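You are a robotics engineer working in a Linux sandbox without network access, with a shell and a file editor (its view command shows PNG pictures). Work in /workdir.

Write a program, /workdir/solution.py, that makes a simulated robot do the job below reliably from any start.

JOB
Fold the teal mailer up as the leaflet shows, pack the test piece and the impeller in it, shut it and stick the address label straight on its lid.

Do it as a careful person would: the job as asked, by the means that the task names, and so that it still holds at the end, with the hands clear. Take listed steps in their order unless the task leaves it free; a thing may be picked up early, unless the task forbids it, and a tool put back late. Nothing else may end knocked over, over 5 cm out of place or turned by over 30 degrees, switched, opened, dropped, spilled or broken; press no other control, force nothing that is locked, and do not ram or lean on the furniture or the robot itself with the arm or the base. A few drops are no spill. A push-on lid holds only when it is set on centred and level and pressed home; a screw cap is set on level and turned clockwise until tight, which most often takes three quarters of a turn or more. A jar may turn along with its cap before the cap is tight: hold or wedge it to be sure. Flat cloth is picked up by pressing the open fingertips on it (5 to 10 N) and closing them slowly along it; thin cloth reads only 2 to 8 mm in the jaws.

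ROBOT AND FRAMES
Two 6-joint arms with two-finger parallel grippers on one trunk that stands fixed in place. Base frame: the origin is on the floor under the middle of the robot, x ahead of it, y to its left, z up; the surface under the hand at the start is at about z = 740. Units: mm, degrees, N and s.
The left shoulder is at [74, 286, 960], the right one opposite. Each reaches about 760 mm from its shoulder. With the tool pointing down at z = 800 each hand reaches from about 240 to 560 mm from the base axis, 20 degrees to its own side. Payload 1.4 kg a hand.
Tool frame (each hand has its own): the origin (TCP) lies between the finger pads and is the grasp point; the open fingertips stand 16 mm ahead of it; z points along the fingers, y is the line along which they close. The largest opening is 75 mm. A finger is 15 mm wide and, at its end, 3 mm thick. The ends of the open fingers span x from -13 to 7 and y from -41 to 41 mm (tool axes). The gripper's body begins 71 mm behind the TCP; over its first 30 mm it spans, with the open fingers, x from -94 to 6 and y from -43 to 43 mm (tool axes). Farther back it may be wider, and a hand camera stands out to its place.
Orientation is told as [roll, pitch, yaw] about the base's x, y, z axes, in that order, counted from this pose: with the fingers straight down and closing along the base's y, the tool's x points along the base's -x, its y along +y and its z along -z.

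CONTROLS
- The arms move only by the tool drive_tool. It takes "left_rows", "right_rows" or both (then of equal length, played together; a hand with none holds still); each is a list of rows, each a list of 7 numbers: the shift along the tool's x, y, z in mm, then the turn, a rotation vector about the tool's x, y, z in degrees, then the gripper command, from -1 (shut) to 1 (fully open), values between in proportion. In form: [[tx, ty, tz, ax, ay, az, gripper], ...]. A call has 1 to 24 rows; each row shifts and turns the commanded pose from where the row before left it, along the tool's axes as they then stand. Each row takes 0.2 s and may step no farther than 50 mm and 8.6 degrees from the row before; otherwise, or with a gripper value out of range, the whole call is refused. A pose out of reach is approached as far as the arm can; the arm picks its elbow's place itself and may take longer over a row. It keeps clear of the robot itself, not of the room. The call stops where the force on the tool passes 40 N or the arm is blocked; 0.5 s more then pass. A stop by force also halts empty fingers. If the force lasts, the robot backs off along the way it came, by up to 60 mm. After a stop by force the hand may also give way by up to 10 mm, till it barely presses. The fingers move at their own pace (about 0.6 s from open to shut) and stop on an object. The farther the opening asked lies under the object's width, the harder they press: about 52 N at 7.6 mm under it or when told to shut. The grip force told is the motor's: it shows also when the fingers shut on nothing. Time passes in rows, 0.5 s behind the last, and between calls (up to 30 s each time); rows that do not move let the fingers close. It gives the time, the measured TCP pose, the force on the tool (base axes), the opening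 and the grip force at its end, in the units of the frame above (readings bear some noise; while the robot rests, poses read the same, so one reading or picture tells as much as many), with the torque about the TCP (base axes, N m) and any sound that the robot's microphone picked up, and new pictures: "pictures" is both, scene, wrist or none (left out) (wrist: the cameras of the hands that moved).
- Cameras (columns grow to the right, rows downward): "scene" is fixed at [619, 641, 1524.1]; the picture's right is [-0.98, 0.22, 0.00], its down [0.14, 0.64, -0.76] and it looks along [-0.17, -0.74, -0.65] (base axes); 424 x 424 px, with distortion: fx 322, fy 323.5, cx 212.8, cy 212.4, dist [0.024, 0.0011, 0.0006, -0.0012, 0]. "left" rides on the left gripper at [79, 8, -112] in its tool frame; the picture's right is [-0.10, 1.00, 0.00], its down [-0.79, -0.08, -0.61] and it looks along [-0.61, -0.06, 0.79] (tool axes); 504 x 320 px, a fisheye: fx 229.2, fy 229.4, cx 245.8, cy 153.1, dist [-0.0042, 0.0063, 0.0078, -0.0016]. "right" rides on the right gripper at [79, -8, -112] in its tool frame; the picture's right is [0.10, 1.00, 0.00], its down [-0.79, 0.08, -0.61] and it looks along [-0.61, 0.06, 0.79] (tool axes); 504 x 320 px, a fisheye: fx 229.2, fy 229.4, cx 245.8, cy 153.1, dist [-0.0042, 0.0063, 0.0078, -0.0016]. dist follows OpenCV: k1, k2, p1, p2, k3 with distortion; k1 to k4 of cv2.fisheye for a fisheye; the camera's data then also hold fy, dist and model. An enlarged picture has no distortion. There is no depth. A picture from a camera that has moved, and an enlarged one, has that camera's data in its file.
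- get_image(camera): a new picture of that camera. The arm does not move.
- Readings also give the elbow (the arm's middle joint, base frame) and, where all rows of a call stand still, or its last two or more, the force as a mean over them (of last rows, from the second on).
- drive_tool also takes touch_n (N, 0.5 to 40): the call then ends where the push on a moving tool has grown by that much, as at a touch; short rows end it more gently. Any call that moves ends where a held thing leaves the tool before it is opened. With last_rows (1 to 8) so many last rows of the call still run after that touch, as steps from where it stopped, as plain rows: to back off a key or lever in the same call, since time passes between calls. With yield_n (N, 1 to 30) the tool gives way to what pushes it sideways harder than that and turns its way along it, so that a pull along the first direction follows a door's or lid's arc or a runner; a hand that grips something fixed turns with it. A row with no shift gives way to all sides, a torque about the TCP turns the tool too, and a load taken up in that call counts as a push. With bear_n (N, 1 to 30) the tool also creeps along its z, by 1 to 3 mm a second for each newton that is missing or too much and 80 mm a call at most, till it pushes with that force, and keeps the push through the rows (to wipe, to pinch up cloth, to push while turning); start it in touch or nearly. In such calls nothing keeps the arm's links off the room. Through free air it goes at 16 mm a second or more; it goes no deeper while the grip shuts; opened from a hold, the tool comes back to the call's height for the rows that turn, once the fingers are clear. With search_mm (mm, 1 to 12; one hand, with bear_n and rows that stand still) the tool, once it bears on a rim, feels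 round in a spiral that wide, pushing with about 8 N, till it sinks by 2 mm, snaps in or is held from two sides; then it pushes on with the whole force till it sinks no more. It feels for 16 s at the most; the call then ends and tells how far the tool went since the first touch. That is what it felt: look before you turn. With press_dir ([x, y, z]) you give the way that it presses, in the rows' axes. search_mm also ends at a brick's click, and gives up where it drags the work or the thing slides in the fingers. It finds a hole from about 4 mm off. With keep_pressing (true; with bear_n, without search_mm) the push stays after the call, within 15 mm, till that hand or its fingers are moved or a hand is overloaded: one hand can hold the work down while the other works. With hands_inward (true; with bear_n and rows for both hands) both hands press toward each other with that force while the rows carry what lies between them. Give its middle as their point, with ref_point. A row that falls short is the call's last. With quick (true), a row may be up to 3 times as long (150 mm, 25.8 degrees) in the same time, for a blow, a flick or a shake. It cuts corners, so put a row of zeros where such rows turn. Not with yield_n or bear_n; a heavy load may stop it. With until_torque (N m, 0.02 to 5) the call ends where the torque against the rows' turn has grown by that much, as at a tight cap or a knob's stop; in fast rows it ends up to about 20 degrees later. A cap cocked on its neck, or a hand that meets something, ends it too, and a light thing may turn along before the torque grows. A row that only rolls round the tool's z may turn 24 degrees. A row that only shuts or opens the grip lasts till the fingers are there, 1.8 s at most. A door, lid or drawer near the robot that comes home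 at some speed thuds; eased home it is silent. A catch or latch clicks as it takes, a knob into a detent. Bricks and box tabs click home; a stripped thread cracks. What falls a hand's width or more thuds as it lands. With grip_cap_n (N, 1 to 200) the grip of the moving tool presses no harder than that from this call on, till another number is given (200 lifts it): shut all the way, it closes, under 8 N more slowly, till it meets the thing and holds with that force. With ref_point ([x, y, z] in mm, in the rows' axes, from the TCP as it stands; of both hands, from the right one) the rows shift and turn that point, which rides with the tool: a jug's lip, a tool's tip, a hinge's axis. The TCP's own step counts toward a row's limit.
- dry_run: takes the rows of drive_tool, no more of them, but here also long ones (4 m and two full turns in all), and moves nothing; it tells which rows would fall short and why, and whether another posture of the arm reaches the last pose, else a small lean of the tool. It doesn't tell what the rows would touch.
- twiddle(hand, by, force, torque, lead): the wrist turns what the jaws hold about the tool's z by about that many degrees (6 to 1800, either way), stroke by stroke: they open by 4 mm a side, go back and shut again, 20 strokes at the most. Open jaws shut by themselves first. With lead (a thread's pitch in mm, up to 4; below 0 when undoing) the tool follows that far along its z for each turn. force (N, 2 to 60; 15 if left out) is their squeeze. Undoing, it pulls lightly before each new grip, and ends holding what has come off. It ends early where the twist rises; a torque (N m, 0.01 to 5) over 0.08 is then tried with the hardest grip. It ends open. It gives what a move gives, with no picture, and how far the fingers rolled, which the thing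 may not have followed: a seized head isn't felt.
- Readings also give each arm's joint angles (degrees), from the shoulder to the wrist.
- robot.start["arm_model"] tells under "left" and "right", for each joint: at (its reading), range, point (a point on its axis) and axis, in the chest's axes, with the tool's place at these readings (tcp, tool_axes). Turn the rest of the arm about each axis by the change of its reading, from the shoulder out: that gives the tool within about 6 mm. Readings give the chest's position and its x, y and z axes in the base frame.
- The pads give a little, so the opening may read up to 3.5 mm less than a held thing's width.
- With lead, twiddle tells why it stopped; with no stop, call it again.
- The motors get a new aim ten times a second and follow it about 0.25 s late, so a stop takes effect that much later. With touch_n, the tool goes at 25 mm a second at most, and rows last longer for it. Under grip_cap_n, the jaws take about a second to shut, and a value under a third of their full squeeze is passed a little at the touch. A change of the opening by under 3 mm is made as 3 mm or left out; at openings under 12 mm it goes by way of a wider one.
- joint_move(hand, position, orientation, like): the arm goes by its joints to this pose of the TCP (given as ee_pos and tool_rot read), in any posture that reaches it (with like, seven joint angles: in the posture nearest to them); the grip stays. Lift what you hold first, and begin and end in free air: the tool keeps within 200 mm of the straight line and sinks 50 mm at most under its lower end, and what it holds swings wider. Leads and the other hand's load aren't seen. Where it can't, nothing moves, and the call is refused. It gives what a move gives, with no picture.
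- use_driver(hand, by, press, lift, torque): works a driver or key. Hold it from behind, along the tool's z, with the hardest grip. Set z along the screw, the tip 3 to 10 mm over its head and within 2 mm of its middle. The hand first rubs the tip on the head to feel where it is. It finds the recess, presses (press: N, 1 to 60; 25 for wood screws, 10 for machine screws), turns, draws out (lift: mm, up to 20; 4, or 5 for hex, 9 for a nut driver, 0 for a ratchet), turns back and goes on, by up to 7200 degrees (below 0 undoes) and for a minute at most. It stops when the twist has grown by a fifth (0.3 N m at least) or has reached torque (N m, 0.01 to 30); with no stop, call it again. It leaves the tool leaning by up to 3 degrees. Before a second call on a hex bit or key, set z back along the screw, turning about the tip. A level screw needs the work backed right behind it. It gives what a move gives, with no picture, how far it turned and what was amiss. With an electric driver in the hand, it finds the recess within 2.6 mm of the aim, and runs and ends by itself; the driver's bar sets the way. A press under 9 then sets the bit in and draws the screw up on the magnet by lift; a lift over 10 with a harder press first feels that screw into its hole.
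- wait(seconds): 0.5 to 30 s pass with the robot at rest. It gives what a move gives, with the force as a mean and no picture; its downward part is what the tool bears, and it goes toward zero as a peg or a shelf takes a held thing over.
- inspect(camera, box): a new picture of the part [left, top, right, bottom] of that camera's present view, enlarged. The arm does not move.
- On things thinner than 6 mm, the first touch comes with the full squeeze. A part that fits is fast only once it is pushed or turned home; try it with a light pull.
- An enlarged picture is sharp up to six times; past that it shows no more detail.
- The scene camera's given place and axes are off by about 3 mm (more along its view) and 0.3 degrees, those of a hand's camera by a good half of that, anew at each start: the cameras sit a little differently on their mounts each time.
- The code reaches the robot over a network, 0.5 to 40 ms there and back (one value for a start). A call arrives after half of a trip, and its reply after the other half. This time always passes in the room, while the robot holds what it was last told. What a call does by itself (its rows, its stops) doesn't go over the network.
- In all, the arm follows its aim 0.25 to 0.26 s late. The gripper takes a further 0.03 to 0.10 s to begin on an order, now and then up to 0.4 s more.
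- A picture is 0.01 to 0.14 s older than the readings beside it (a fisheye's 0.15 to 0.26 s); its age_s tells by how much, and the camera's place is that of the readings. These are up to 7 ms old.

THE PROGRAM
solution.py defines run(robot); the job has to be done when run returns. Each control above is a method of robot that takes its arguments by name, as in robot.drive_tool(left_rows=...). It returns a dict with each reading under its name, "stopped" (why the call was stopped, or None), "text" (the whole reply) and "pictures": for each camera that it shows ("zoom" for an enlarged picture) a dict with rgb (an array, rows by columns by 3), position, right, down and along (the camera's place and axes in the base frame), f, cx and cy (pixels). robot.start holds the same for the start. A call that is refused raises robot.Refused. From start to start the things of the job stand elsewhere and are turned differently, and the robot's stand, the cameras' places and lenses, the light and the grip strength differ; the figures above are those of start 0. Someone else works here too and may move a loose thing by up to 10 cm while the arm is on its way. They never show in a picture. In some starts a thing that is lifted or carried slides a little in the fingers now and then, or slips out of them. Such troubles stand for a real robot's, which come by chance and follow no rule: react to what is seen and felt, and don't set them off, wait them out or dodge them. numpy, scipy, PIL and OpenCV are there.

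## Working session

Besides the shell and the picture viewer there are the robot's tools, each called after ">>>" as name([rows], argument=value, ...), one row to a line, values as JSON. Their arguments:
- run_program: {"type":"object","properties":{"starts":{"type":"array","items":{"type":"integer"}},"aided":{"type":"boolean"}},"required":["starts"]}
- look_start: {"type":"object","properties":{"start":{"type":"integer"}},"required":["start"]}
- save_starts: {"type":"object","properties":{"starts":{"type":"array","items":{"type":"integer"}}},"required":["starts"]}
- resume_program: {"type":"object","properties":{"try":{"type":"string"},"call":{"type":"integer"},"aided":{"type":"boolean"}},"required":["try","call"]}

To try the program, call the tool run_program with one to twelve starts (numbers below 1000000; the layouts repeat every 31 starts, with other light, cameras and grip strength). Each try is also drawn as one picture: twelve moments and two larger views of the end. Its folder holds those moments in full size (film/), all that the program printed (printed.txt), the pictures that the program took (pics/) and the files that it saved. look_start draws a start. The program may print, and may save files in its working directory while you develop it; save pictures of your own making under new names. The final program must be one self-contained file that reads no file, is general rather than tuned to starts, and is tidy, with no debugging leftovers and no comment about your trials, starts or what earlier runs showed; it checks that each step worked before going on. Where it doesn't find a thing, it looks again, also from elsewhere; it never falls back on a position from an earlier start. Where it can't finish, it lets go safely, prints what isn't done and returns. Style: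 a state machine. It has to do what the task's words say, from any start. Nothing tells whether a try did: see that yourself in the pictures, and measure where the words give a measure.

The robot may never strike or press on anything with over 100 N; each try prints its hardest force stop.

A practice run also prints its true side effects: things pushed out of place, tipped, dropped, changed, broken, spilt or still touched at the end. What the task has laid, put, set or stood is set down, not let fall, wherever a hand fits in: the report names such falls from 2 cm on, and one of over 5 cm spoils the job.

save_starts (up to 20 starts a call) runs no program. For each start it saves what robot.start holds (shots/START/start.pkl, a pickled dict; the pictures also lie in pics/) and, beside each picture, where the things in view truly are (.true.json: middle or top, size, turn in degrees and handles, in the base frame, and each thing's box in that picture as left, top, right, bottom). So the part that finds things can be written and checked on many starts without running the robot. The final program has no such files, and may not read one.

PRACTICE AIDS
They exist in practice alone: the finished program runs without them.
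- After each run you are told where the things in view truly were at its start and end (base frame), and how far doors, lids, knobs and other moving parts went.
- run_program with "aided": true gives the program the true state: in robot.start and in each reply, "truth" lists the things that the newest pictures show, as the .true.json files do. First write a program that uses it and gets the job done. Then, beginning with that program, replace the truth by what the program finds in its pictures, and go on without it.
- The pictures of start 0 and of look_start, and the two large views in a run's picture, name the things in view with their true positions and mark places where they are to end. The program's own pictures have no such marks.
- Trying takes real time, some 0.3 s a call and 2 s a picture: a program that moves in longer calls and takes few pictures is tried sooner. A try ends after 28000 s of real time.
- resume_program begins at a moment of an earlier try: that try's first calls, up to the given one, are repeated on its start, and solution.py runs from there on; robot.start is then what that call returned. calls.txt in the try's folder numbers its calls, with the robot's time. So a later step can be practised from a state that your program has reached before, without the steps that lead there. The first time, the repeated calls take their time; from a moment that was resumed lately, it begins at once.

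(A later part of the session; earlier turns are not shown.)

```bash
cd /workdir && ls && wc -l fin/*.py solution.py && cat mk.py && cat dev_tail.py && cat lc.sh
```

```text
__pycache__
cal1.pkl
cal1.py
cal2.py
cal3.py
colT.npy
colfit.py
colfit2.py
colfit3.py
colfit4.py
colx.npy
dev_tail.py
dv
dv.py
fake.py
fin
fk.py
fka.sh
flex.pkl
flexfit.py
flexfit2.py
flexrows.pkl
geo.py
gp.py
id.py
lc.sh
ld.py
lg.sh
mk.py
mk.sh
mont.py
outl.py
pics
plan.py
pm.py
probe_all.pkl
rect.py
runs
scan1.py
sh.py
shots
solution.py
src
start0
sub.py
tab.py
   217 fin/a_geo.py
   115 fin/b_card.py
   177 fin/c_vis.py
    85 fin/c_x_find.py
   328 fin/d_mot.py
    84 fin/e_cal.py
   282 fin/h_job.py
   115 fin/i_crease.py
   212 fin/j_sides.py
   154 fin/k_lid.py
   145 fin/l_label.py
    45 fin/y_run.py
  2081 solution.py
  4040 total
"""mk.py [final | stop=STATE] [RUN[,RUN]:STATE]"""
import sys,glob,pickle,base64,zlib
src=''.join(open(f).read() for f in sorted(glob.glob('/workdir/fin/[a-y]_*.py')))
stop=None; res=None; slow=[]; cams=['scene']
def build(stop,res): return src+f'\nSTOP={stop!r}\nRESUME={res!r}\nSLOW={slow!r}\nCAMS={cams!r}\n'+open('/workdir/dev_tail.py').read()
if 'final' in sys.argv: out=src
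else:
    exec(compile(build(None,None),'solution.py','exec'),{'__name__':'sol'})
    for a in sys.argv[1:]:
        if a.startswith('stop='): stop=a[5:]
        elif a.startswith('slow='): slow=a[5:].split(',')
        elif a.startswith('cams='): cams=a[5:].split(',')
        else:
            runs,key=a.split(':'); res=(key,[])
            for run in runs.split(','):
                d=sorted(glob.glob(f'/workdir/runs/{run}*'))[0]; blob=pickle.load(open(d+'/marks.pkl','rb'))[key]
                res[1].append(base64.b64encode(zlib.compress(blob)).decode()); print('resume',d.split('/')[-1],'call',pickle.loads(blob)[0])
    out=build(stop,res)
compile(out,'solution.py','exec'); open('/workdir/solution.py','w').write(out); print(len(out.split('\n')),'lines')


# ================= development harness =================
import pickle,base64,traceback,time,zlib,sys
np.set_printoptions(precision=1,suppress=True,linewidth=220)
TRUE={'front':'front wall','back':'back wall','lid':'lid','flap':'tuck flap'}
for _n,_s in (('+','right '),('-','left ')):
    TRUE.update({k+_n:_s+v for k,v in {'front ear':'front ear','back ear':'back ear','outer':'outer wall','top':'wall top','inner':'inner wall','wing':'lid wing'}.items()})
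JOINTS=[]; TRUTH={}; FRESH=set(); SHOTS=[]; MARKS={}; LOG=[]; D=dict(calls=0,t=0,state='')
def log(*a): LOG.append(f"[{D['calls']} {D['t']:.0f}s] "+' '.join(str(x) for x in a))
_print=print
def print(*a): log('PRINT',*a); _print(*a)
def _note(r):
    for t in r.get('truth') or []: k=t['name'].replace('teal mailer ',''); TRUTH[k]=t; FRESH.add(k)
_call=Rig.call
def call(self,name,**k):
    D['calls']+=1
    if name=='drive_tool': FRESH.clear()
    r=_call(self,name,**k); _note(r); D['t']=r.get('time_s',D['t'])
    if r.get('heard') and 'text' in r and r['heard']!='click': log('heard',r['heard'])
    if r.get('stopped'): log('STOP',r['stopped'])
    return r
Rig.call=call
_view=Rig.view
def view(self,camera,*a,**k):
    v=_view(self,camera,*a,**k); v.n=len(SHOTS)
    SHOTS.append(dict(pic={**v.picture,'rgb':cv2.imencode('.png',v.picture['rgb'])[1]},eye=v.eye,axes=v.axes,hidden=cv2.imencode('.png',v.hidden)[1],name=camera,state=D['state'],call=D['calls'],truth={k:TRUTH[k] for k in FRESH},
        q={h:a.angles() for h,a in self.arms.items()},pose={h:a.pose() for h,a in self.arms.items()},gap={h:a.opening for h,a in self.arms.items()},mailer=self.things['mailer'].state if 'mailer' in self.things else None))
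    return v
Rig.view=view
def truth_line(m):
    t=TRUTH.get('teal mailer'); out=''
    if t and 'teal mailer' in FRESH: out=f"box {t['centre'][0]:.0f},{t['centre'][1]:.0f},{t['yaw']:.0f} tilt {t['tilt']} err {m['x']-t['centre'][0]:.1f},{m['y']-t['centre'][1]:.1f},{wrap(m['yaw']-t['yaw']):.1f} "
    return out+' '.join(f"{k.replace(' ear','E').replace('ront','').replace('ack','')}={m[k]:.0f}"+(f"/{TRUTH[v]['now']:.0f}" if v in FRESH else '') for k,v in TRUE.items() if abs(m[k])>2.5 or (v in FRESH and abs(TRUTH[v]['now'])>2.5))
def show(job,hand,tag=''):
    a=job.arms[hand]; m=job.mailer; M=m.axes; p=a.tip()
    log('   ',tag,hand[0],'tip',(p-m.origin)@M,'err',(p-a.way.tip)@M,'push',a.push()@M,'gap',a.opening)
_fit=fit
def fit(sheet,views,sigma,search=True):
    out=_fit(sheet,views,sigma,search)
    if D['state']!='calibrate' and isinstance(sheet,Mailer):
        log('   fit',[getattr(v,'n',0) for v in views],f'seen {out[2]:.2f}',truth_line(out[0])); SHOTS[-1]['fit']=out[0].state
        for v in views: SHOTS[v.n]['fit']=out[0].state
    if isinstance(sheet,Label) and D['state'] in('stick','smooth'):
        L=out[0]; t=TRUTH.get('address label'); x=TRUTH['teal mailer']
        log('   label fit',f'seen {out[2]:.2f}',L.origin,f"yaw {L['yaw']:.1f} pitch {L['pitch']:.0f}",t and f"true {t['centre']} {t['yaw']} {t['tilt']} {t['foot_top_z']} in box {rot(EZ,-x['yaw'])@(np.array(t['centre'])-x['centre'])} {wrap(t['yaw']-x['yaw'])}")
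        for v in views: SHOTS[v.n]['label']=L.state
    return out
_play=Rig.play
def play(self,steps,**k):
    try:
        _play(self,steps,**k)
        for h in steps: a=self.arms[h]; JOINTS.append((D['state'],D['calls'],h,a.angles_wanted,a.angles()-a.angles_wanted,a.slip,steps[h][-1][1],a.tip()-a.way.tip,traceback.extract_stack()[-2].name))
    except Snag: log('   stopped at',{h:a.angles() for h,a in self.arms.items()}); raise
Rig.play=play
_ts=Arm.take_stock
def take_stock(a):
    JOINTS.append((D['state'],D['calls'],a.name,a.angles_wanted,a.strain()[1],a.slip,np.zeros(6),a.tip()-a.way.tip,'stock')); _ts(a)
Arm.take_stock=take_stock
_go=Rig.go
def go(self,paths,*a,**k):
    f=traceback.extract_stack()[-2]
    if f.name in SLOW or f'{f.name}:{f.lineno}' in SLOW:
        for i in range(max(map(len,paths.values()))):
            _go(self,{h:[p[min(i,len(p)-1)]] for h,p in paths.items()},*a,**k)
            for h in paths: show(self,h,f'{f.name}:{f.lineno}.{i}')
            for c in CAMS: self.view(c,self.mailer.point(0,20,40),200)
            log('      shot',len(SHOTS)-1,truth_line(self.mailer))
        return
    try: _go(self,paths,*a,**k)
    finally:
        f=traceback.extract_stack()[-2]
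        for h in paths: show(self,h,f'{f.name}:{f.lineno}')
Rig.go=go
_pe=peeling
def peeling(label,hold,bend):
    if traceback.extract_stack()[-2].name=='peel': log('   grip',hold[:,1:].T,bend)
    return _pe(label,hold,bend)
_ro=Job.rather
def rather(self,*states):
    cost=overlap(self.mailer,self.views); log('   rather',[round(cost(self.mailer.but(**s))-cost(self.mailer)) for s in states]); return _ro(self,*states)
Job.rather=rather
_seek=Job.seek
def seek(self,name,*a):
    f=_seek(self,name,*a); t=TRUTH.get(name.replace('label','address label'))
    if t: log('   seek',name,f.origin,'err',f.origin[:2]-t['centre'][:2],'yaw',round(f['yaw'] if name=='label' else f.yaw),t['yaw'])
    return f
Job.seek=seek
def _wrap(name):
    f=getattr(Job,name)
    def g(self,*a,**k):
        if D['state']: return f(self,*a,**k)
        D['state']=name; key=name+''.join(str(x) for x in a).replace(' ',''); MARKS.setdefault(key,pickle.dumps((D['calls'],a,{k:v for k,v in self.__dict__.items() if k not in('robot','views')}))); log('==',key); t=time.process_time()
        if key==STOP: raise KeyboardInterrupt
        try: return f(self,*a,**k)
        finally:
            D['state']=''
            if 'mailer' in self.things: log('   end',f'cpu {time.process_time()-t:.0f}',truth_line(self.mailer))
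    setattr(Job,name,g)
for _n in {s[0] if isinstance(s,tuple) else s for s in STATES}: _wrap(_n)
import types
_m=types.ModuleType('devsol'); sys.modules['devsol']=_m
for _c in [c for c in list(globals().values()) if isinstance(c,type) and c.__module__==Rig.__module__]: _c.__module__='devsol'; setattr(_m,_c.__name__,_c)
_run=run
def run(robot):
    _note(robot.start)
    try:
        if RESUME:
            key,blobs=RESUME; D['t']=robot.start['time_s']
            here=np.r_[robot.start['left_ee_pos'],robot.start['right_ee_pos']]
            calls,a,d=min((pickle.loads(zlib.decompress(base64.b64decode(b))) for b in blobs),key=lambda x:norm(np.r_[x[2]['arms']['left'].reading[0],x[2]['arms']['right'].reading[0]]-here))
            job=Job.__new__(Job); job.__dict__.update(d); job.robot=robot; D['calls']=calls; 
            machine(job,[s for s in STATES if ''.join(map(str,s)).replace(' ','')==key][0])
        else: _run(robot)
    except KeyboardInterrupt: pass
    except Exception: print(" | ".join(l.strip() for l in traceback.format_exc().split("\n") if "^^" not in l)[-420:])
    open('log.txt','w').write('\n'.join(LOG)+'\n'); pickle.dump(JOINTS,open('joints.pkl','wb')); pickle.dump(MARKS,open('marks.pkl','wb')); pickle.dump(SHOTS,open('shots.pkl','wb'))
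#!/bin/bash
# compact log: lc.sh RUN FROMSTATE [n] ; drops the settled wall angles
sed -n "/== $2/,\$p" $(ls -d /workdir/runs/$1* | head -1)/log.txt | grep -v "let_go" | sed -E 's/ (fE|bE|outer|top|inner)[+-]=90(\/[0-9]+)?//g; s/ [fb]=(89|90|91)(\/(89|90|91))?( |$)/ /g; s/ [fb]=(89|90|91)(\/(89|90|91))?( |$)/ /g; s/  */ /g; s/\[ /[/g; s/^\[[0-9]+ [0-9]+s\] //; s/ tilt 0//' | cut -c1-${W:-150} | head -${3:-60}
```

```bash
cd /workdir && cat fin/a_geo.py fin/b_card.py fin/c_vis.py
```

```text
"""Fold the mailer, pack it, shut it and label it.

Units are mm, degrees, N and N m. The mailer's own axes are x to its right,
y from its front wall to its lid, and z up from its underside.
"""
import contextlib
import functools
import itertools

import cv2
import numpy as np
from scipy.ndimage import map_coordinates
from scipy.spatial.distance import cdist
from scipy.spatial.transform import Rotation

TABLE = 740.0
SIDE = {'left': 1, 'right': -1}
OTHER = {'left': 'right', 'right': 'left'}


class Snag(Exception):
    """A step did not work."""


# ---------------------------------------------------------------- geometry

EX, EY, EZ = np.eye(3)
NOUGHT = np.zeros(3)
norm = np.linalg.norm


def unit(v):
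    return np.asarray(v, float) / norm(v)


def cs(angle):
    return np.cos(np.radians(angle)), np.sin(np.radians(angle))


def wrap(angle):
    return (angle + 180) % 360 - 180


def rot(axis, angle):
    x, y, z = axis
    cross = np.array([[0, -z, y], [z, 0, -x], [-y, x, 0]])
    c, s = cs(angle)
    return np.eye(3) + s * cross + (1 - c) * cross @ cross


def from_vector(v):
    return Rotation.from_rotvec(np.radians(v)).as_matrix()


def to_vector(R):
    return np.degrees(Rotation.from_matrix(R).as_rotvec())


def frame(z, x):
    z = unit(z)
    x = unit(x - z * np.dot(x, z))
    return np.stack([x, np.cross(z, x), z], 1)


def pointing(heading, pitch, roll):
    """Tool axes for a heading and a pitch below level; at roll 180 the camera is underneath."""
    level = rot(EZ, heading) @ EX
    c, s = cs(pitch)
    return frame(level * c - EZ * s, level * s + EZ * c) @ rot(EZ, roll)


def bearing(hand, point):
    """The heading from that hand's shoulder to a point."""
    return np.degrees(np.arctan2(point[1] - 300 * SIDE[hand], point[0] - 60))


def solve(residual, x, sigma, scale, rounds):
    """Robust least squares with a prior of zero and spread sigma; gives x and its spread."""
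    prior = np.diag(1 / np.square(sigma))
    for _ in range(rounds):
        r = residual(x)
        J = np.stack([(residual(x + 0.01 * e) - r) / 0.01 for e in np.eye(len(x))], 1)
        weight = 1 / (scale ** 2 + r ** 2) / 4
        H = J.T @ (J * weight[:, None]) + prior
        x = x - np.linalg.solve(H, J.T @ (weight * r) + prior @ x)
    return x, np.sqrt(np.diag(np.linalg.inv(H)))


def descend(cost, x, steps, halvings):
    """Pattern search for the least cost near x."""
    least = cost(x)
    for level in range(halvings + 1):
        for _ in range(8):
            before = least
            for step in np.diag(steps) / 2 ** level:
                for trial in (x + step, x - step):
                    value = cost(trial)
                    if value < least:
                        x, least = trial, value
                        break
            if least == before:
                break
    return x, least


# --------------------------------------------------------------- arm model

JOINT_LOW = np.array([-148, -88, 2, -88, 2, -118.0])
JOINT_HIGH = np.array([173, 118, 175, 88, 178, 118.0])
JOINT_HOME = np.array([0, 0, 90, 0, 90, 0.0])

# The arm's bulk as capsules: link, both ends in the link's axes, radius.
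CAPSULES = np.array([
    [0, -250, 0, 0, 0, 0, 0, 44],                                               # upper arm
    [1, -183, -31, 44, -25, 8, 5, 39], [1, 7, -13, -1, 11, 10, -9, 39],         # forearm
    [2, -62, 2, -7, -20, 1, 69, 33], [2, -2, 0, 35, 5, 1, 71, 31],              # wrist
    [3, -6, 2, -8, 12, 0, -1, 32], [4, -42, -4, -100, -44, -9, -162, 27],       # gripper
    [4, -92, -36, -80, -92, 36, -80, 5], [4, -6, -45, -73, 2, 36, -77, 3],      # rail
    [4, 56, -3, -114, 97, 8, -120, 9],                                          # camera
    [4, 4, 3, 14, 3, 14, -55, 3], [4, -2, 3, 14, -97, 23, -55, 3],              # fingers
    [4, 4, -3, 14, 3, -14, -55, 3], [4, -2, -3, 14, -97, -23, -55, 3]], float)
RADII = CAPSULES[:, 7]


def chain(hand, q):
    """TCP, tool axes, and a point and the axis of each joint, at joint angles q."""
    s = SIDE[hand]
    points = np.array([[x, 300 * s, z] for x, z in (
        (60, 919.1), (80, 960), (80, 1224), (325, 1284), (399, 1284), (434.3, 1284), (565.3, 1240))])
    axes = np.array([-s * EZ, EY, EY, EY, s * EZ, -s * EX])
    R = rot(EY, 90)
    for i, angle in enumerate(q - JOINT_HOME):
        turn = rot(axes[i], angle)
        points[i + 1:] = (points[i + 1:] - points[i]) @ turn.T + points[i]
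        axes[i + 1:] = axes[i + 1:] @ turn.T
        R = turn @ R
    return points[6], R, points[:6], axes


def jacobian(hand, q):
    p, _, points, axes = chain(hand, q)
    return np.vstack([np.cross(axes, p - points).T / 1000, axes.T])


def inverse(hand, p, R):
    """Joint angles for a pose of the TCP, or None beyond the arm's length."""
    s = SIDE[hand]
    x, y, z = p - R @ [44, 0, 166.3] - [60, 300 * s, 960]
    heading = np.degrees(np.arctan2(y, x))
    R = rot(EZ, -heading) @ R
    yaw = np.degrees(np.arcsin(np.clip(R[1, 2], -1, 1)))
    pitch = wrap(np.degrees(np.arctan2(-R[2, 2], R[0, 2])) - 90) + 90
    across = (rot(EY, pitch) @ rot(EZ, yaw)).T @ R[:, 0]
    roll = np.degrees(np.arctan2(across[1], -across[2]))
    r, z = np.hypot(x, y) - 20 - 74 * cs(pitch)[0], z + 74 * cs(pitch)[1]
    upper, fore = 264, np.hypot(245, 60)
    cosine = (r * r + z * z - upper ** 2 - fore ** 2) / (2 * upper * fore)
    if abs(cosine) > 1:
        return None
    bend = np.arccos(cosine)
    shoulder = np.degrees(np.arctan2(r, z) - np.arctan2(fore * np.sin(bend), upper + fore * cosine))
    elbow = np.degrees(bend + np.arctan2(60, 245))
    return np.array([-s * heading, shoulder, elbow, pitch - shoulder - elbow + 90, 90 + s * yaw, -s * roll])


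def margin(q):
    """Degrees to the nearest joint limit."""
    return -99.0 if q is None else min(np.min(q - JOINT_LOW), np.min(JOINT_HIGH - q))


def true_pose(hand, q, error):
    """Where the tool is, given the errors of the joints' zeros and of the arm's mount."""
    p, R = chain(hand, q + error[:6])[:2]
    foot, lean = np.array([60, 300 * SIDE[hand], 900]), from_vector(error[9:12])
    return lean @ (p - foot) + foot + error[6:9], lean @ R


def true_inverse(hand, p, R, error):
    foot, lean = np.array([60, 300 * SIDE[hand], 900]), from_vector(error[9:12])
    q = inverse(hand, lean.T @ (p - foot - error[6:9]) + foot, lean.T @ R)
    return None if q is None else q - error[:6]


def bulk(hand, q, gap, error, count=8):
    """The arm as balls: their centres and radii."""
    p, R, points, axes = chain(hand, q + error[:6])
    links = [frame(np.cross(along, axes[1]), along) for along in np.diff(points[1:], axis=0)]
    link = CAPSULES[:, 0].astype(int)
    origins, turns = np.array([*points[[2, 3, 4, 4]], p])[link], np.array([*links, R])[link]
    ends = CAPSULES[:, 1:7].reshape(-1, 2, 3).copy()
    ends[9, :, 1] *= SIDE[hand]
    ends[10:, :, 1] += np.sign(ends[10:, :, 1]) * gap / 2
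    local = ends[:, :1] + (ends[:, 1:] - ends[:, :1]) * np.linspace(0, 1, count)[:, None]
    centres = (origins[:, None] + np.einsum('kij,knj->kni', turns, local)).reshape(-1, 3)
    foot = np.array([60, 300 * SIDE[hand], 900])
    return (centres - foot) @ from_vector(error[9:12]).T + foot + error[6:9], np.repeat(RADII, count)


class Block:
    """An upright block between two corners, given in axes turned by yaw about its origin."""

    def __init__(self, low, high, origin=NOUGHT, yaw=0):
        self.low, self.high, self.origin, self.yaw = np.array(low), np.array(high), origin, yaw

    def distance(self, points):
        p = (points - self.origin) @ rot(EZ, self.yaw)
        beyond = np.maximum(self.low - p, p - self.high)
        return norm(np.maximum(beyond, 0), axis=-1) + np.minimum(beyond.max(-1), 0)


ROOM = {'trunk': Block((-100, -440, 770), (162, 440, 880)),
        'left shoulder': Block((0, 240, 880), (130, 360, 1010)),
        'right shoulder': Block((0, -360, 880), (130, -240, 1010)),
        'table': Block((0, -2000, 0), (2000, 2000, TABLE)),
        'easel': Block((750, -2000, 0), (2000, 2000, 2000))}


# ------------------------------------------------------- mailer and label

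SIGN = {1: '+', -1: '-'}
HAND = {1: 'right', -1: 'left'}


class Panel:
    """A flat piece, hinged to its parent along a line through hinge."""

    def __init__(self, corners, parent=None, hinge=(0, 0), axis=EX):
        self.parent, self.hinge, self.axis = parent, np.array([*hinge, 1.5]), axis
        corners = np.array(corners, float)
        sides = np.roll(corners, -1, 0) - corners
        rim = [(a + side * k / count, side / count) for a, side in zip(corners, sides)
               for count in [int(norm(side) / 7) + 1] for k in range(count)]
        self.rim, self.along = (np.pad(np.array(v), ((0, 0), (0, 1))) for v in zip(*rim))
        hull = cv2.convexHull(corners.astype('f4'))[:, 0]
        self.normals = np.array([unit([dy, -dx]) for dx, dy in np.roll(hull, -1, 0) - hull])
        self.offsets = np.sum(hull * self.normals, 1)


def mirrored(half):
    return half + [(-x, y) for x, y in half[::-1]]


def mailer_panels():
    panels = {
        'floor': Panel(mirrored([(93.3, -56.5), (93.3, 56.5)])),
        'front': Panel(mirrored([(2, -109.6), (6, -111.2), (9.5, -115), (11, -120.1), (91, -120.1), (91, -56.5)]),
                       'floor', (0, -56.5), -EX),
        'back': Panel(mirrored([(91, 56.5), (91, 119.5)]), 'floor', (0, 56.5)),
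        'lid': Panel(mirrored([(83.5, 119.5), (83.5, 229)]), 'back', (0, 119.5)),
        'flap': Panel(mirrored([(78, 229), (78, 265.5), (76.4, 273.7), (71.9, 280.7), (64.5, 285.9), (56, 287.6)]),
                      'lid', (0, 229))}
    ear = [(90, 60), (139.5, 60), (143.3, 64), (143.3, 102), (119, 116), (90, 118.3)]
    inner = [(225.5, 17), (227, 18), (227, 41), (225.5, 42), (225.5, 51), (163.1, 54)]
    wing = [(82.2, 123), (95, 125.4), (100.3, 127.8), (109.5, 134.2), (118.5, 143.1), (130, 158.3),
            (137, 169.5), (137, 204.5), (82.2, 224)]
    for s, sign in SIGN.items():
        for name, parent, crease, corners in (
                ('front ear', 'front', 90, [(x, -y) for x, y in ear[::-1]]),
                ('back ear', 'back', 90, ear),
                ('outer', 'floor', 93.3, [(93.3, -58.4), (156.3, -58.4), (156.3, 58.4), (93.3, 58.4)]),
                ('top', 'outer' + sign, 156.3, [(156.3, -56), (163.1, -54), (163.1, 54), (156.3, 56)]),
                ('inner', 'top' + sign, 163.1, [(x, -y) for x, y in inner[::-1]] + inner),
                ('wing', 'lid', 82.2, wing)):
            panels[name + sign] = Panel([(s * x, y) for x, y in corners[::s]], parent, (s * crease, 0), -s * EY)
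    return panels


class Sheet:
    """Hinged panels; the state holds the place of the first and the angle of each other one."""
    panels, thickness = {}, 0

    def __init__(self, **state):
        self.state = {**dict.fromkeys(['x', 'y', 'yaw', 'pitch', 'roll', *self.panels], 0.0), 'z': TABLE, **state}

    def __getitem__(self, name):
        return self.state[name]

    def but(self, **state):
        return type(self)(**{**self.state, **state})

    @property
    def origin(self):
        return np.array([self['x'], self['y'], self['z']])

    @property
    def axes(self):
        return rot(EZ, self['yaw']) @ rot(EX, self['pitch']) @ rot(EY, self['roll'])

    def point(self, *p):
        return self.origin + self.axes @ p

    def frames(self):
        """For each panel, the turn and shift from the flat pattern into the room."""
        out = {}
        for name, panel in self.panels.items():
            R, t = out[panel.parent] if panel.parent else (self.axes, self.origin)
            fold = rot(panel.axis, self[name])
            out[name] = R @ fold, t + R @ (panel.hinge - fold @ panel.hinge)
        return out

    def rims(self, eye):
        """For each panel, points round the face turned to eye, and the steps between them."""
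        return [(panel.rim @ R.T + t + R[:, 2] * self.thickness * (np.dot(eye - t, R[:, 2]) > 1.5), panel.along @ R.T)
                for panel, (R, t) in zip(self.panels.values(), self.frames().values())]

    def distance(self, points):
        nearest = np.full(len(points), np.inf)
        for panel, (R, t) in zip(self.panels.values(), self.frames().values()):
            p = (points - t) @ R
            beyond = np.maximum((p[:, :2] @ panel.normals.T - panel.offsets).max(1), 0)
            nearest = np.minimum(nearest, np.hypot(beyond, p[:, 2] - 1.5) - 1.5)
        return nearest


class Mailer(Sheet):
    panels, thickness, colour = mailer_panels(), 3, 'teal'

    def aimed(self, side, heading, pitch, roll):
        """Tool axes for the hand at that side; heading 0 is toward the lid, 90 toward the middle."""
        return pointing(self['yaw'] + 90 + side * heading, pitch, -side * roll)


class Label(Sheet):
    """The barcode end, which overhangs the feeder, is at y = -45."""
    panels, colour = {'label': Panel(mirrored([(30, -45), (30, 45)]))}, 'white'


def crease_moment(angle, length):
    """What it takes to hold a fresh crease at that angle."""
    return 3.6e-5 * length * np.clip(max(13, 0.48 * angle), 0, max(angle, 0))


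# ------------------------------------------------------------------ vision

TABLE_TINT = np.array([1.0, 0.94, 0.85])


def camera_axes(picture):
    u, _, v = np.linalg.svd(np.stack([picture['right'], picture['down'], picture['along']], 1))
    return u @ v


def project(picture, p):
    """Pixels of points given in the camera's axes."""
    x, y, z = np.moveaxis(p, -1, 0)
    k = picture.get('dist')
    if picture.get('model') == 'fisheye':
        r = np.hypot(x, y) + 1e-9
        angle = np.minimum(np.arctan2(r, z), 1.6)
        stretch = angle * np.polyval([*k[3::-1], 1], angle ** 2) / r
        u, v = x * stretch, y * stretch
    else:
        u, v = (np.clip(w / np.maximum(z, 1), -2, 2) for w in (x, y))
        if k is not None:
            r2 = u * u + v * v
            stretch = np.polyval([k[4], k[1], k[0], 1], r2)
            u, v = (u * stretch + 2 * k[2] * u * v + k[3] * (r2 + 2 * u * u),
                    v * stretch + 2 * k[3] * u * v + k[2] * (r2 + 2 * v * v))
    return np.stack([picture['f'] * u + picture['cx'], picture.get('fy', picture['f']) * v + picture['cy']], -1)


class View:
    """A picture, freed of its colour cast, with the place of its camera."""

    def __init__(self, picture, eye, axes):
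        self.picture, self.eye, self.axes = picture, eye, axes
        rgb = cv2.GaussianBlur(picture['rgb'].astype('f4'), (0, 0), 0.7)
        lit = rgb[rgb.min(2) > 0.35 * np.percentile(rgb.min(2), 95)]
        warmth = lit[:, 0] / (lit[:, 1] + lit[:, 2] + 1)
        table = np.median(lit[warmth >= np.percentile(warmth, 70)], 0)
        self.rgb = rgb * np.clip(TABLE_TINT * table[0] / (table + 1), 0.7, 1.4).astype('f4')
        self.hidden = (rgb.max(2) < 10).astype('u1')
        red, cyan, grey = self.rgb[..., 0], self.rgb[..., 1:].min(2), self.rgb.min(2)
        # For each colour: an image whose steps mark its edges, and how much a pixel is of it.
        self.colours = {'teal': (cyan - red, (cyan - red) / (cyan + red + 20) / 0.34),
                        'white': (grey, grey / np.percentile(grey, 99) * 0.8)}

    def pixels(self, points):
        return project(self.picture, (points - self.eye) @ self.axes)

    def sample(self, image, pixels, outside=0):
        return map_coordinates(image, [pixels[..., 1], pixels[..., 0]], float, order=1, cval=outside)

    def hide_balls(self, centres, radii):
        p = (centres - self.eye) @ self.axes
        for pixel, depth, far, radius in zip(self.pixels(centres), p[:, 2], norm(p, axis=1), radii):
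            if depth > 0.2 * far and far > 1.3 * radius:
                size = self.picture['f'] * radius / np.sqrt(far * depth)
                cv2.circle(self.hidden, pixel.astype(int).tolist(), int(size) + 2, 1, -1)

    def hide_gripper(self, p, R, gap, spare):
        g = gap / 2
        finger = np.array([(7, g, 16), (7, g + 3, 16), (-5, g, 16), (-5, g + 3, 16), (7, g + 24, -50),
                           (7, g + 24, -70), (7, g, -70), (-94, g, -60), (-94, g + 24, -60), (-50, g, -28)])
        palm = np.array(list(itertools.product((-94, 7), (-g - 24, -43, 0, 43, g + 24), (-63, -90, -130))))
        for corners in (finger, finger * [1, -1, 1], palm):
            hull = cv2.convexHull(self.pixels(corners @ R.T + p).astype('i4'))
            cv2.fillConvexPoly(self.hidden, hull, 1)
            cv2.polylines(self.hidden, [hull], True, 1, 2 * spare)

    def silhouette(self, sheet):
        mask = np.zeros_like(self.hidden)
        rims = [points for points, _ in sheet.rims(self.eye)]
        pixels = np.round(self.pixels(np.vstack(rims)) * 8).astype('i4')
        for polygon in np.split(pixels, np.cumsum([len(rim) for rim in rims[:-1]])):
            cv2.fillPoly(mask, [polygon], 1, shift=3)
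        return mask

    def evidence(self, colour):
        """From 1 where a pixel is of that colour to -1 where it is not; 0 where it is hidden."""
        return (np.clip(5 * (self.colours[colour][1] - 0.5), -1, 1) * (1 - self.hidden)).astype('f4')

    def edges(self, sheet, reach):
        """Where the sheet's outline is seen within reach pixels of where it should be.

        Gives the rim points found, their pixels and normals, and how many were looked for.
        """
        points, along = (np.vstack(v) for v in zip(*sheet.rims(self.eye)))
        pixels = self.pixels(points + along / 2)
        normals = (self.pixels(points + along) - self.pixels(points)) @ [[0, -1], [1, 0]]
        normals /= norm(normals, axis=1, keepdims=True) + 1e-9
        mask = cv2.morphologyEx(self.silhouette(sheet), cv2.MORPH_CLOSE, np.ones((5, 5), 'u1'))
        step = self.sample(mask, pixels - 3 * normals) - self.sample(mask, pixels + 3 * normals)
        index = np.flatnonzero((abs(step) > 0.9) & (self.sample(self.hidden, pixels, 1) == 0))
        pixels, normals = pixels[index], normals[index] * np.sign(step[index])[:, None]

        offsets = np.arange(-reach - 3, reach + 3.1, 0.5)
        lines = pixels[:, None] + normals[:, None] * offsets[:, None]
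        level, share = (self.sample(image, lines) for image in self.colours[sheet.colour])
        hidden = self.sample(self.hidden, lines, 1) > 0
        drop = level[:, :-2] - level[:, 2:]
        before, here, after = drop[:, 4:-6], drop[:, 5:-5], drop[:, 6:-4]
        inside, outside = share[:, 1:-11], share[:, 11:-1]
        edge = (inside > 0.4) & (outside < 0.6 * inside) & ~hidden[:, 1:-11] & ~hidden[:, 11:-1]
        edge &= (here >= before) & (here >= after) & (here > 0.12 * (level[:, 1:-11] - level[:, 11:-1]))
        offsets = offsets[6:-6] + 0.25 * (1 + np.clip((after - before) / (2 * here - before - after + 1e-6), -2, 2))
        found = np.flatnonzero(edge.any(1))
        offsets = offsets[found, np.argmin(np.where(edge, abs(offsets), np.inf), 1)[found]]
        return index[found], pixels[found] + normals[found] * offsets[:, None], normals[found], len(index)


def rim_points(sheet, eye):
    return np.vstack([points + along / 2 for points, along in sheet.rims(eye)])


def overlap(sheet, views):
    """A cost that falls as the silhouette covers more of the sheet's colour and less of anything else."""
    evidence = [view.evidence(sheet.colour) for view in views]
    return lambda trial: -sum(np.vdot(view.silhouette(trial), e) for view, e in zip(views, evidence))


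def fit(sheet, views, sigma, search=True):
    """Adjust the parts of the state that sigma names to the pictures.

    Gives the new sheet, the spread left in each part, and the share of the outline that was seen in place.
    """
    names, spread = list(sigma), np.array(list(sigma.values()), float)

    def moved(x):
        return sheet.but(**{name: sheet[name] + change for name, change in zip(names, x)})

    x = np.zeros(len(names))
    if search:
        cost = overlap(sheet, views)
        x, _ = descend(lambda x: cost(moved(x)) / 60 + np.sum((x / spread) ** 2), x, spread, 3)
    for reach in (10, 6, 3, 3):
        matches = [view.edges(moved(x), reach) for view in views]

        def residual(x):
            trial = moved(x)
            return np.concatenate([np.sum((view.pixels(rim_points(trial, view.eye)[index]) - pixels) * normals, 1)
                                   for view, (index, pixels, normals, _) in zip(views, matches)])

        x, left = solve(residual, x, spread, reach / 3, 2)
    return moved(x), dict(zip(names, left)), np.sum(abs(residual(x)) < 2) / max(sum(m[3] for m in matches), 30)


class Plan:
    """A view redrawn as seen from straight above, at one height; rows run along x, columns along y."""

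    def __init__(self, view, height, xs, ys, step):
        self.step = step
        self.grid = np.stack(np.meshgrid(np.arange(*xs, step), np.arange(*ys, step), height, indexing='ij'), -1)[:, :, 0]
        self.pixels = view.pixels(self.grid).astype('f4')
        self.rgb = self.draw(view.rgb)
        self.seen = self.draw(1 - view.hidden) > 0

    def draw(self, image):
        return cv2.remap(image, self.pixels, None, cv2.INTER_LINEAR)

    def peak(self, score):
        return self.grid[np.unravel_index(np.argmax(score), score.shape)]


def find_blank(view):
    """The flat mailer, wherever it lies, and the share of its outline that was seen."""
    plan = Plan(view, TABLE, (150, 740), (-450, 450), 5.0)
    centre = plan.peak(cv2.GaussianBlur(np.maximum(plan.draw(view.evidence('teal')), 0), (0, 0), 18))
    cost = overlap(Mailer(), [view])

    def laid(x):
        middle = centre + [x[0], x[1], 0] - rot(EZ, x[2]) @ [0, 55, 0]
        return Mailer(x=middle[0], y=middle[1], yaw=wrap(x[2]))

    trials = [descend(lambda x: cost(laid(x)), np.array([0, 0, yaw]), [20, 20, 10], 1) for yaw in range(0, 360, 30)]
    blank, _, seen = fit(laid(min(trials, key=lambda trial: trial[1])[0]), [view], dict(x=15, y=15, yaw=6))
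    return blank, seen
```

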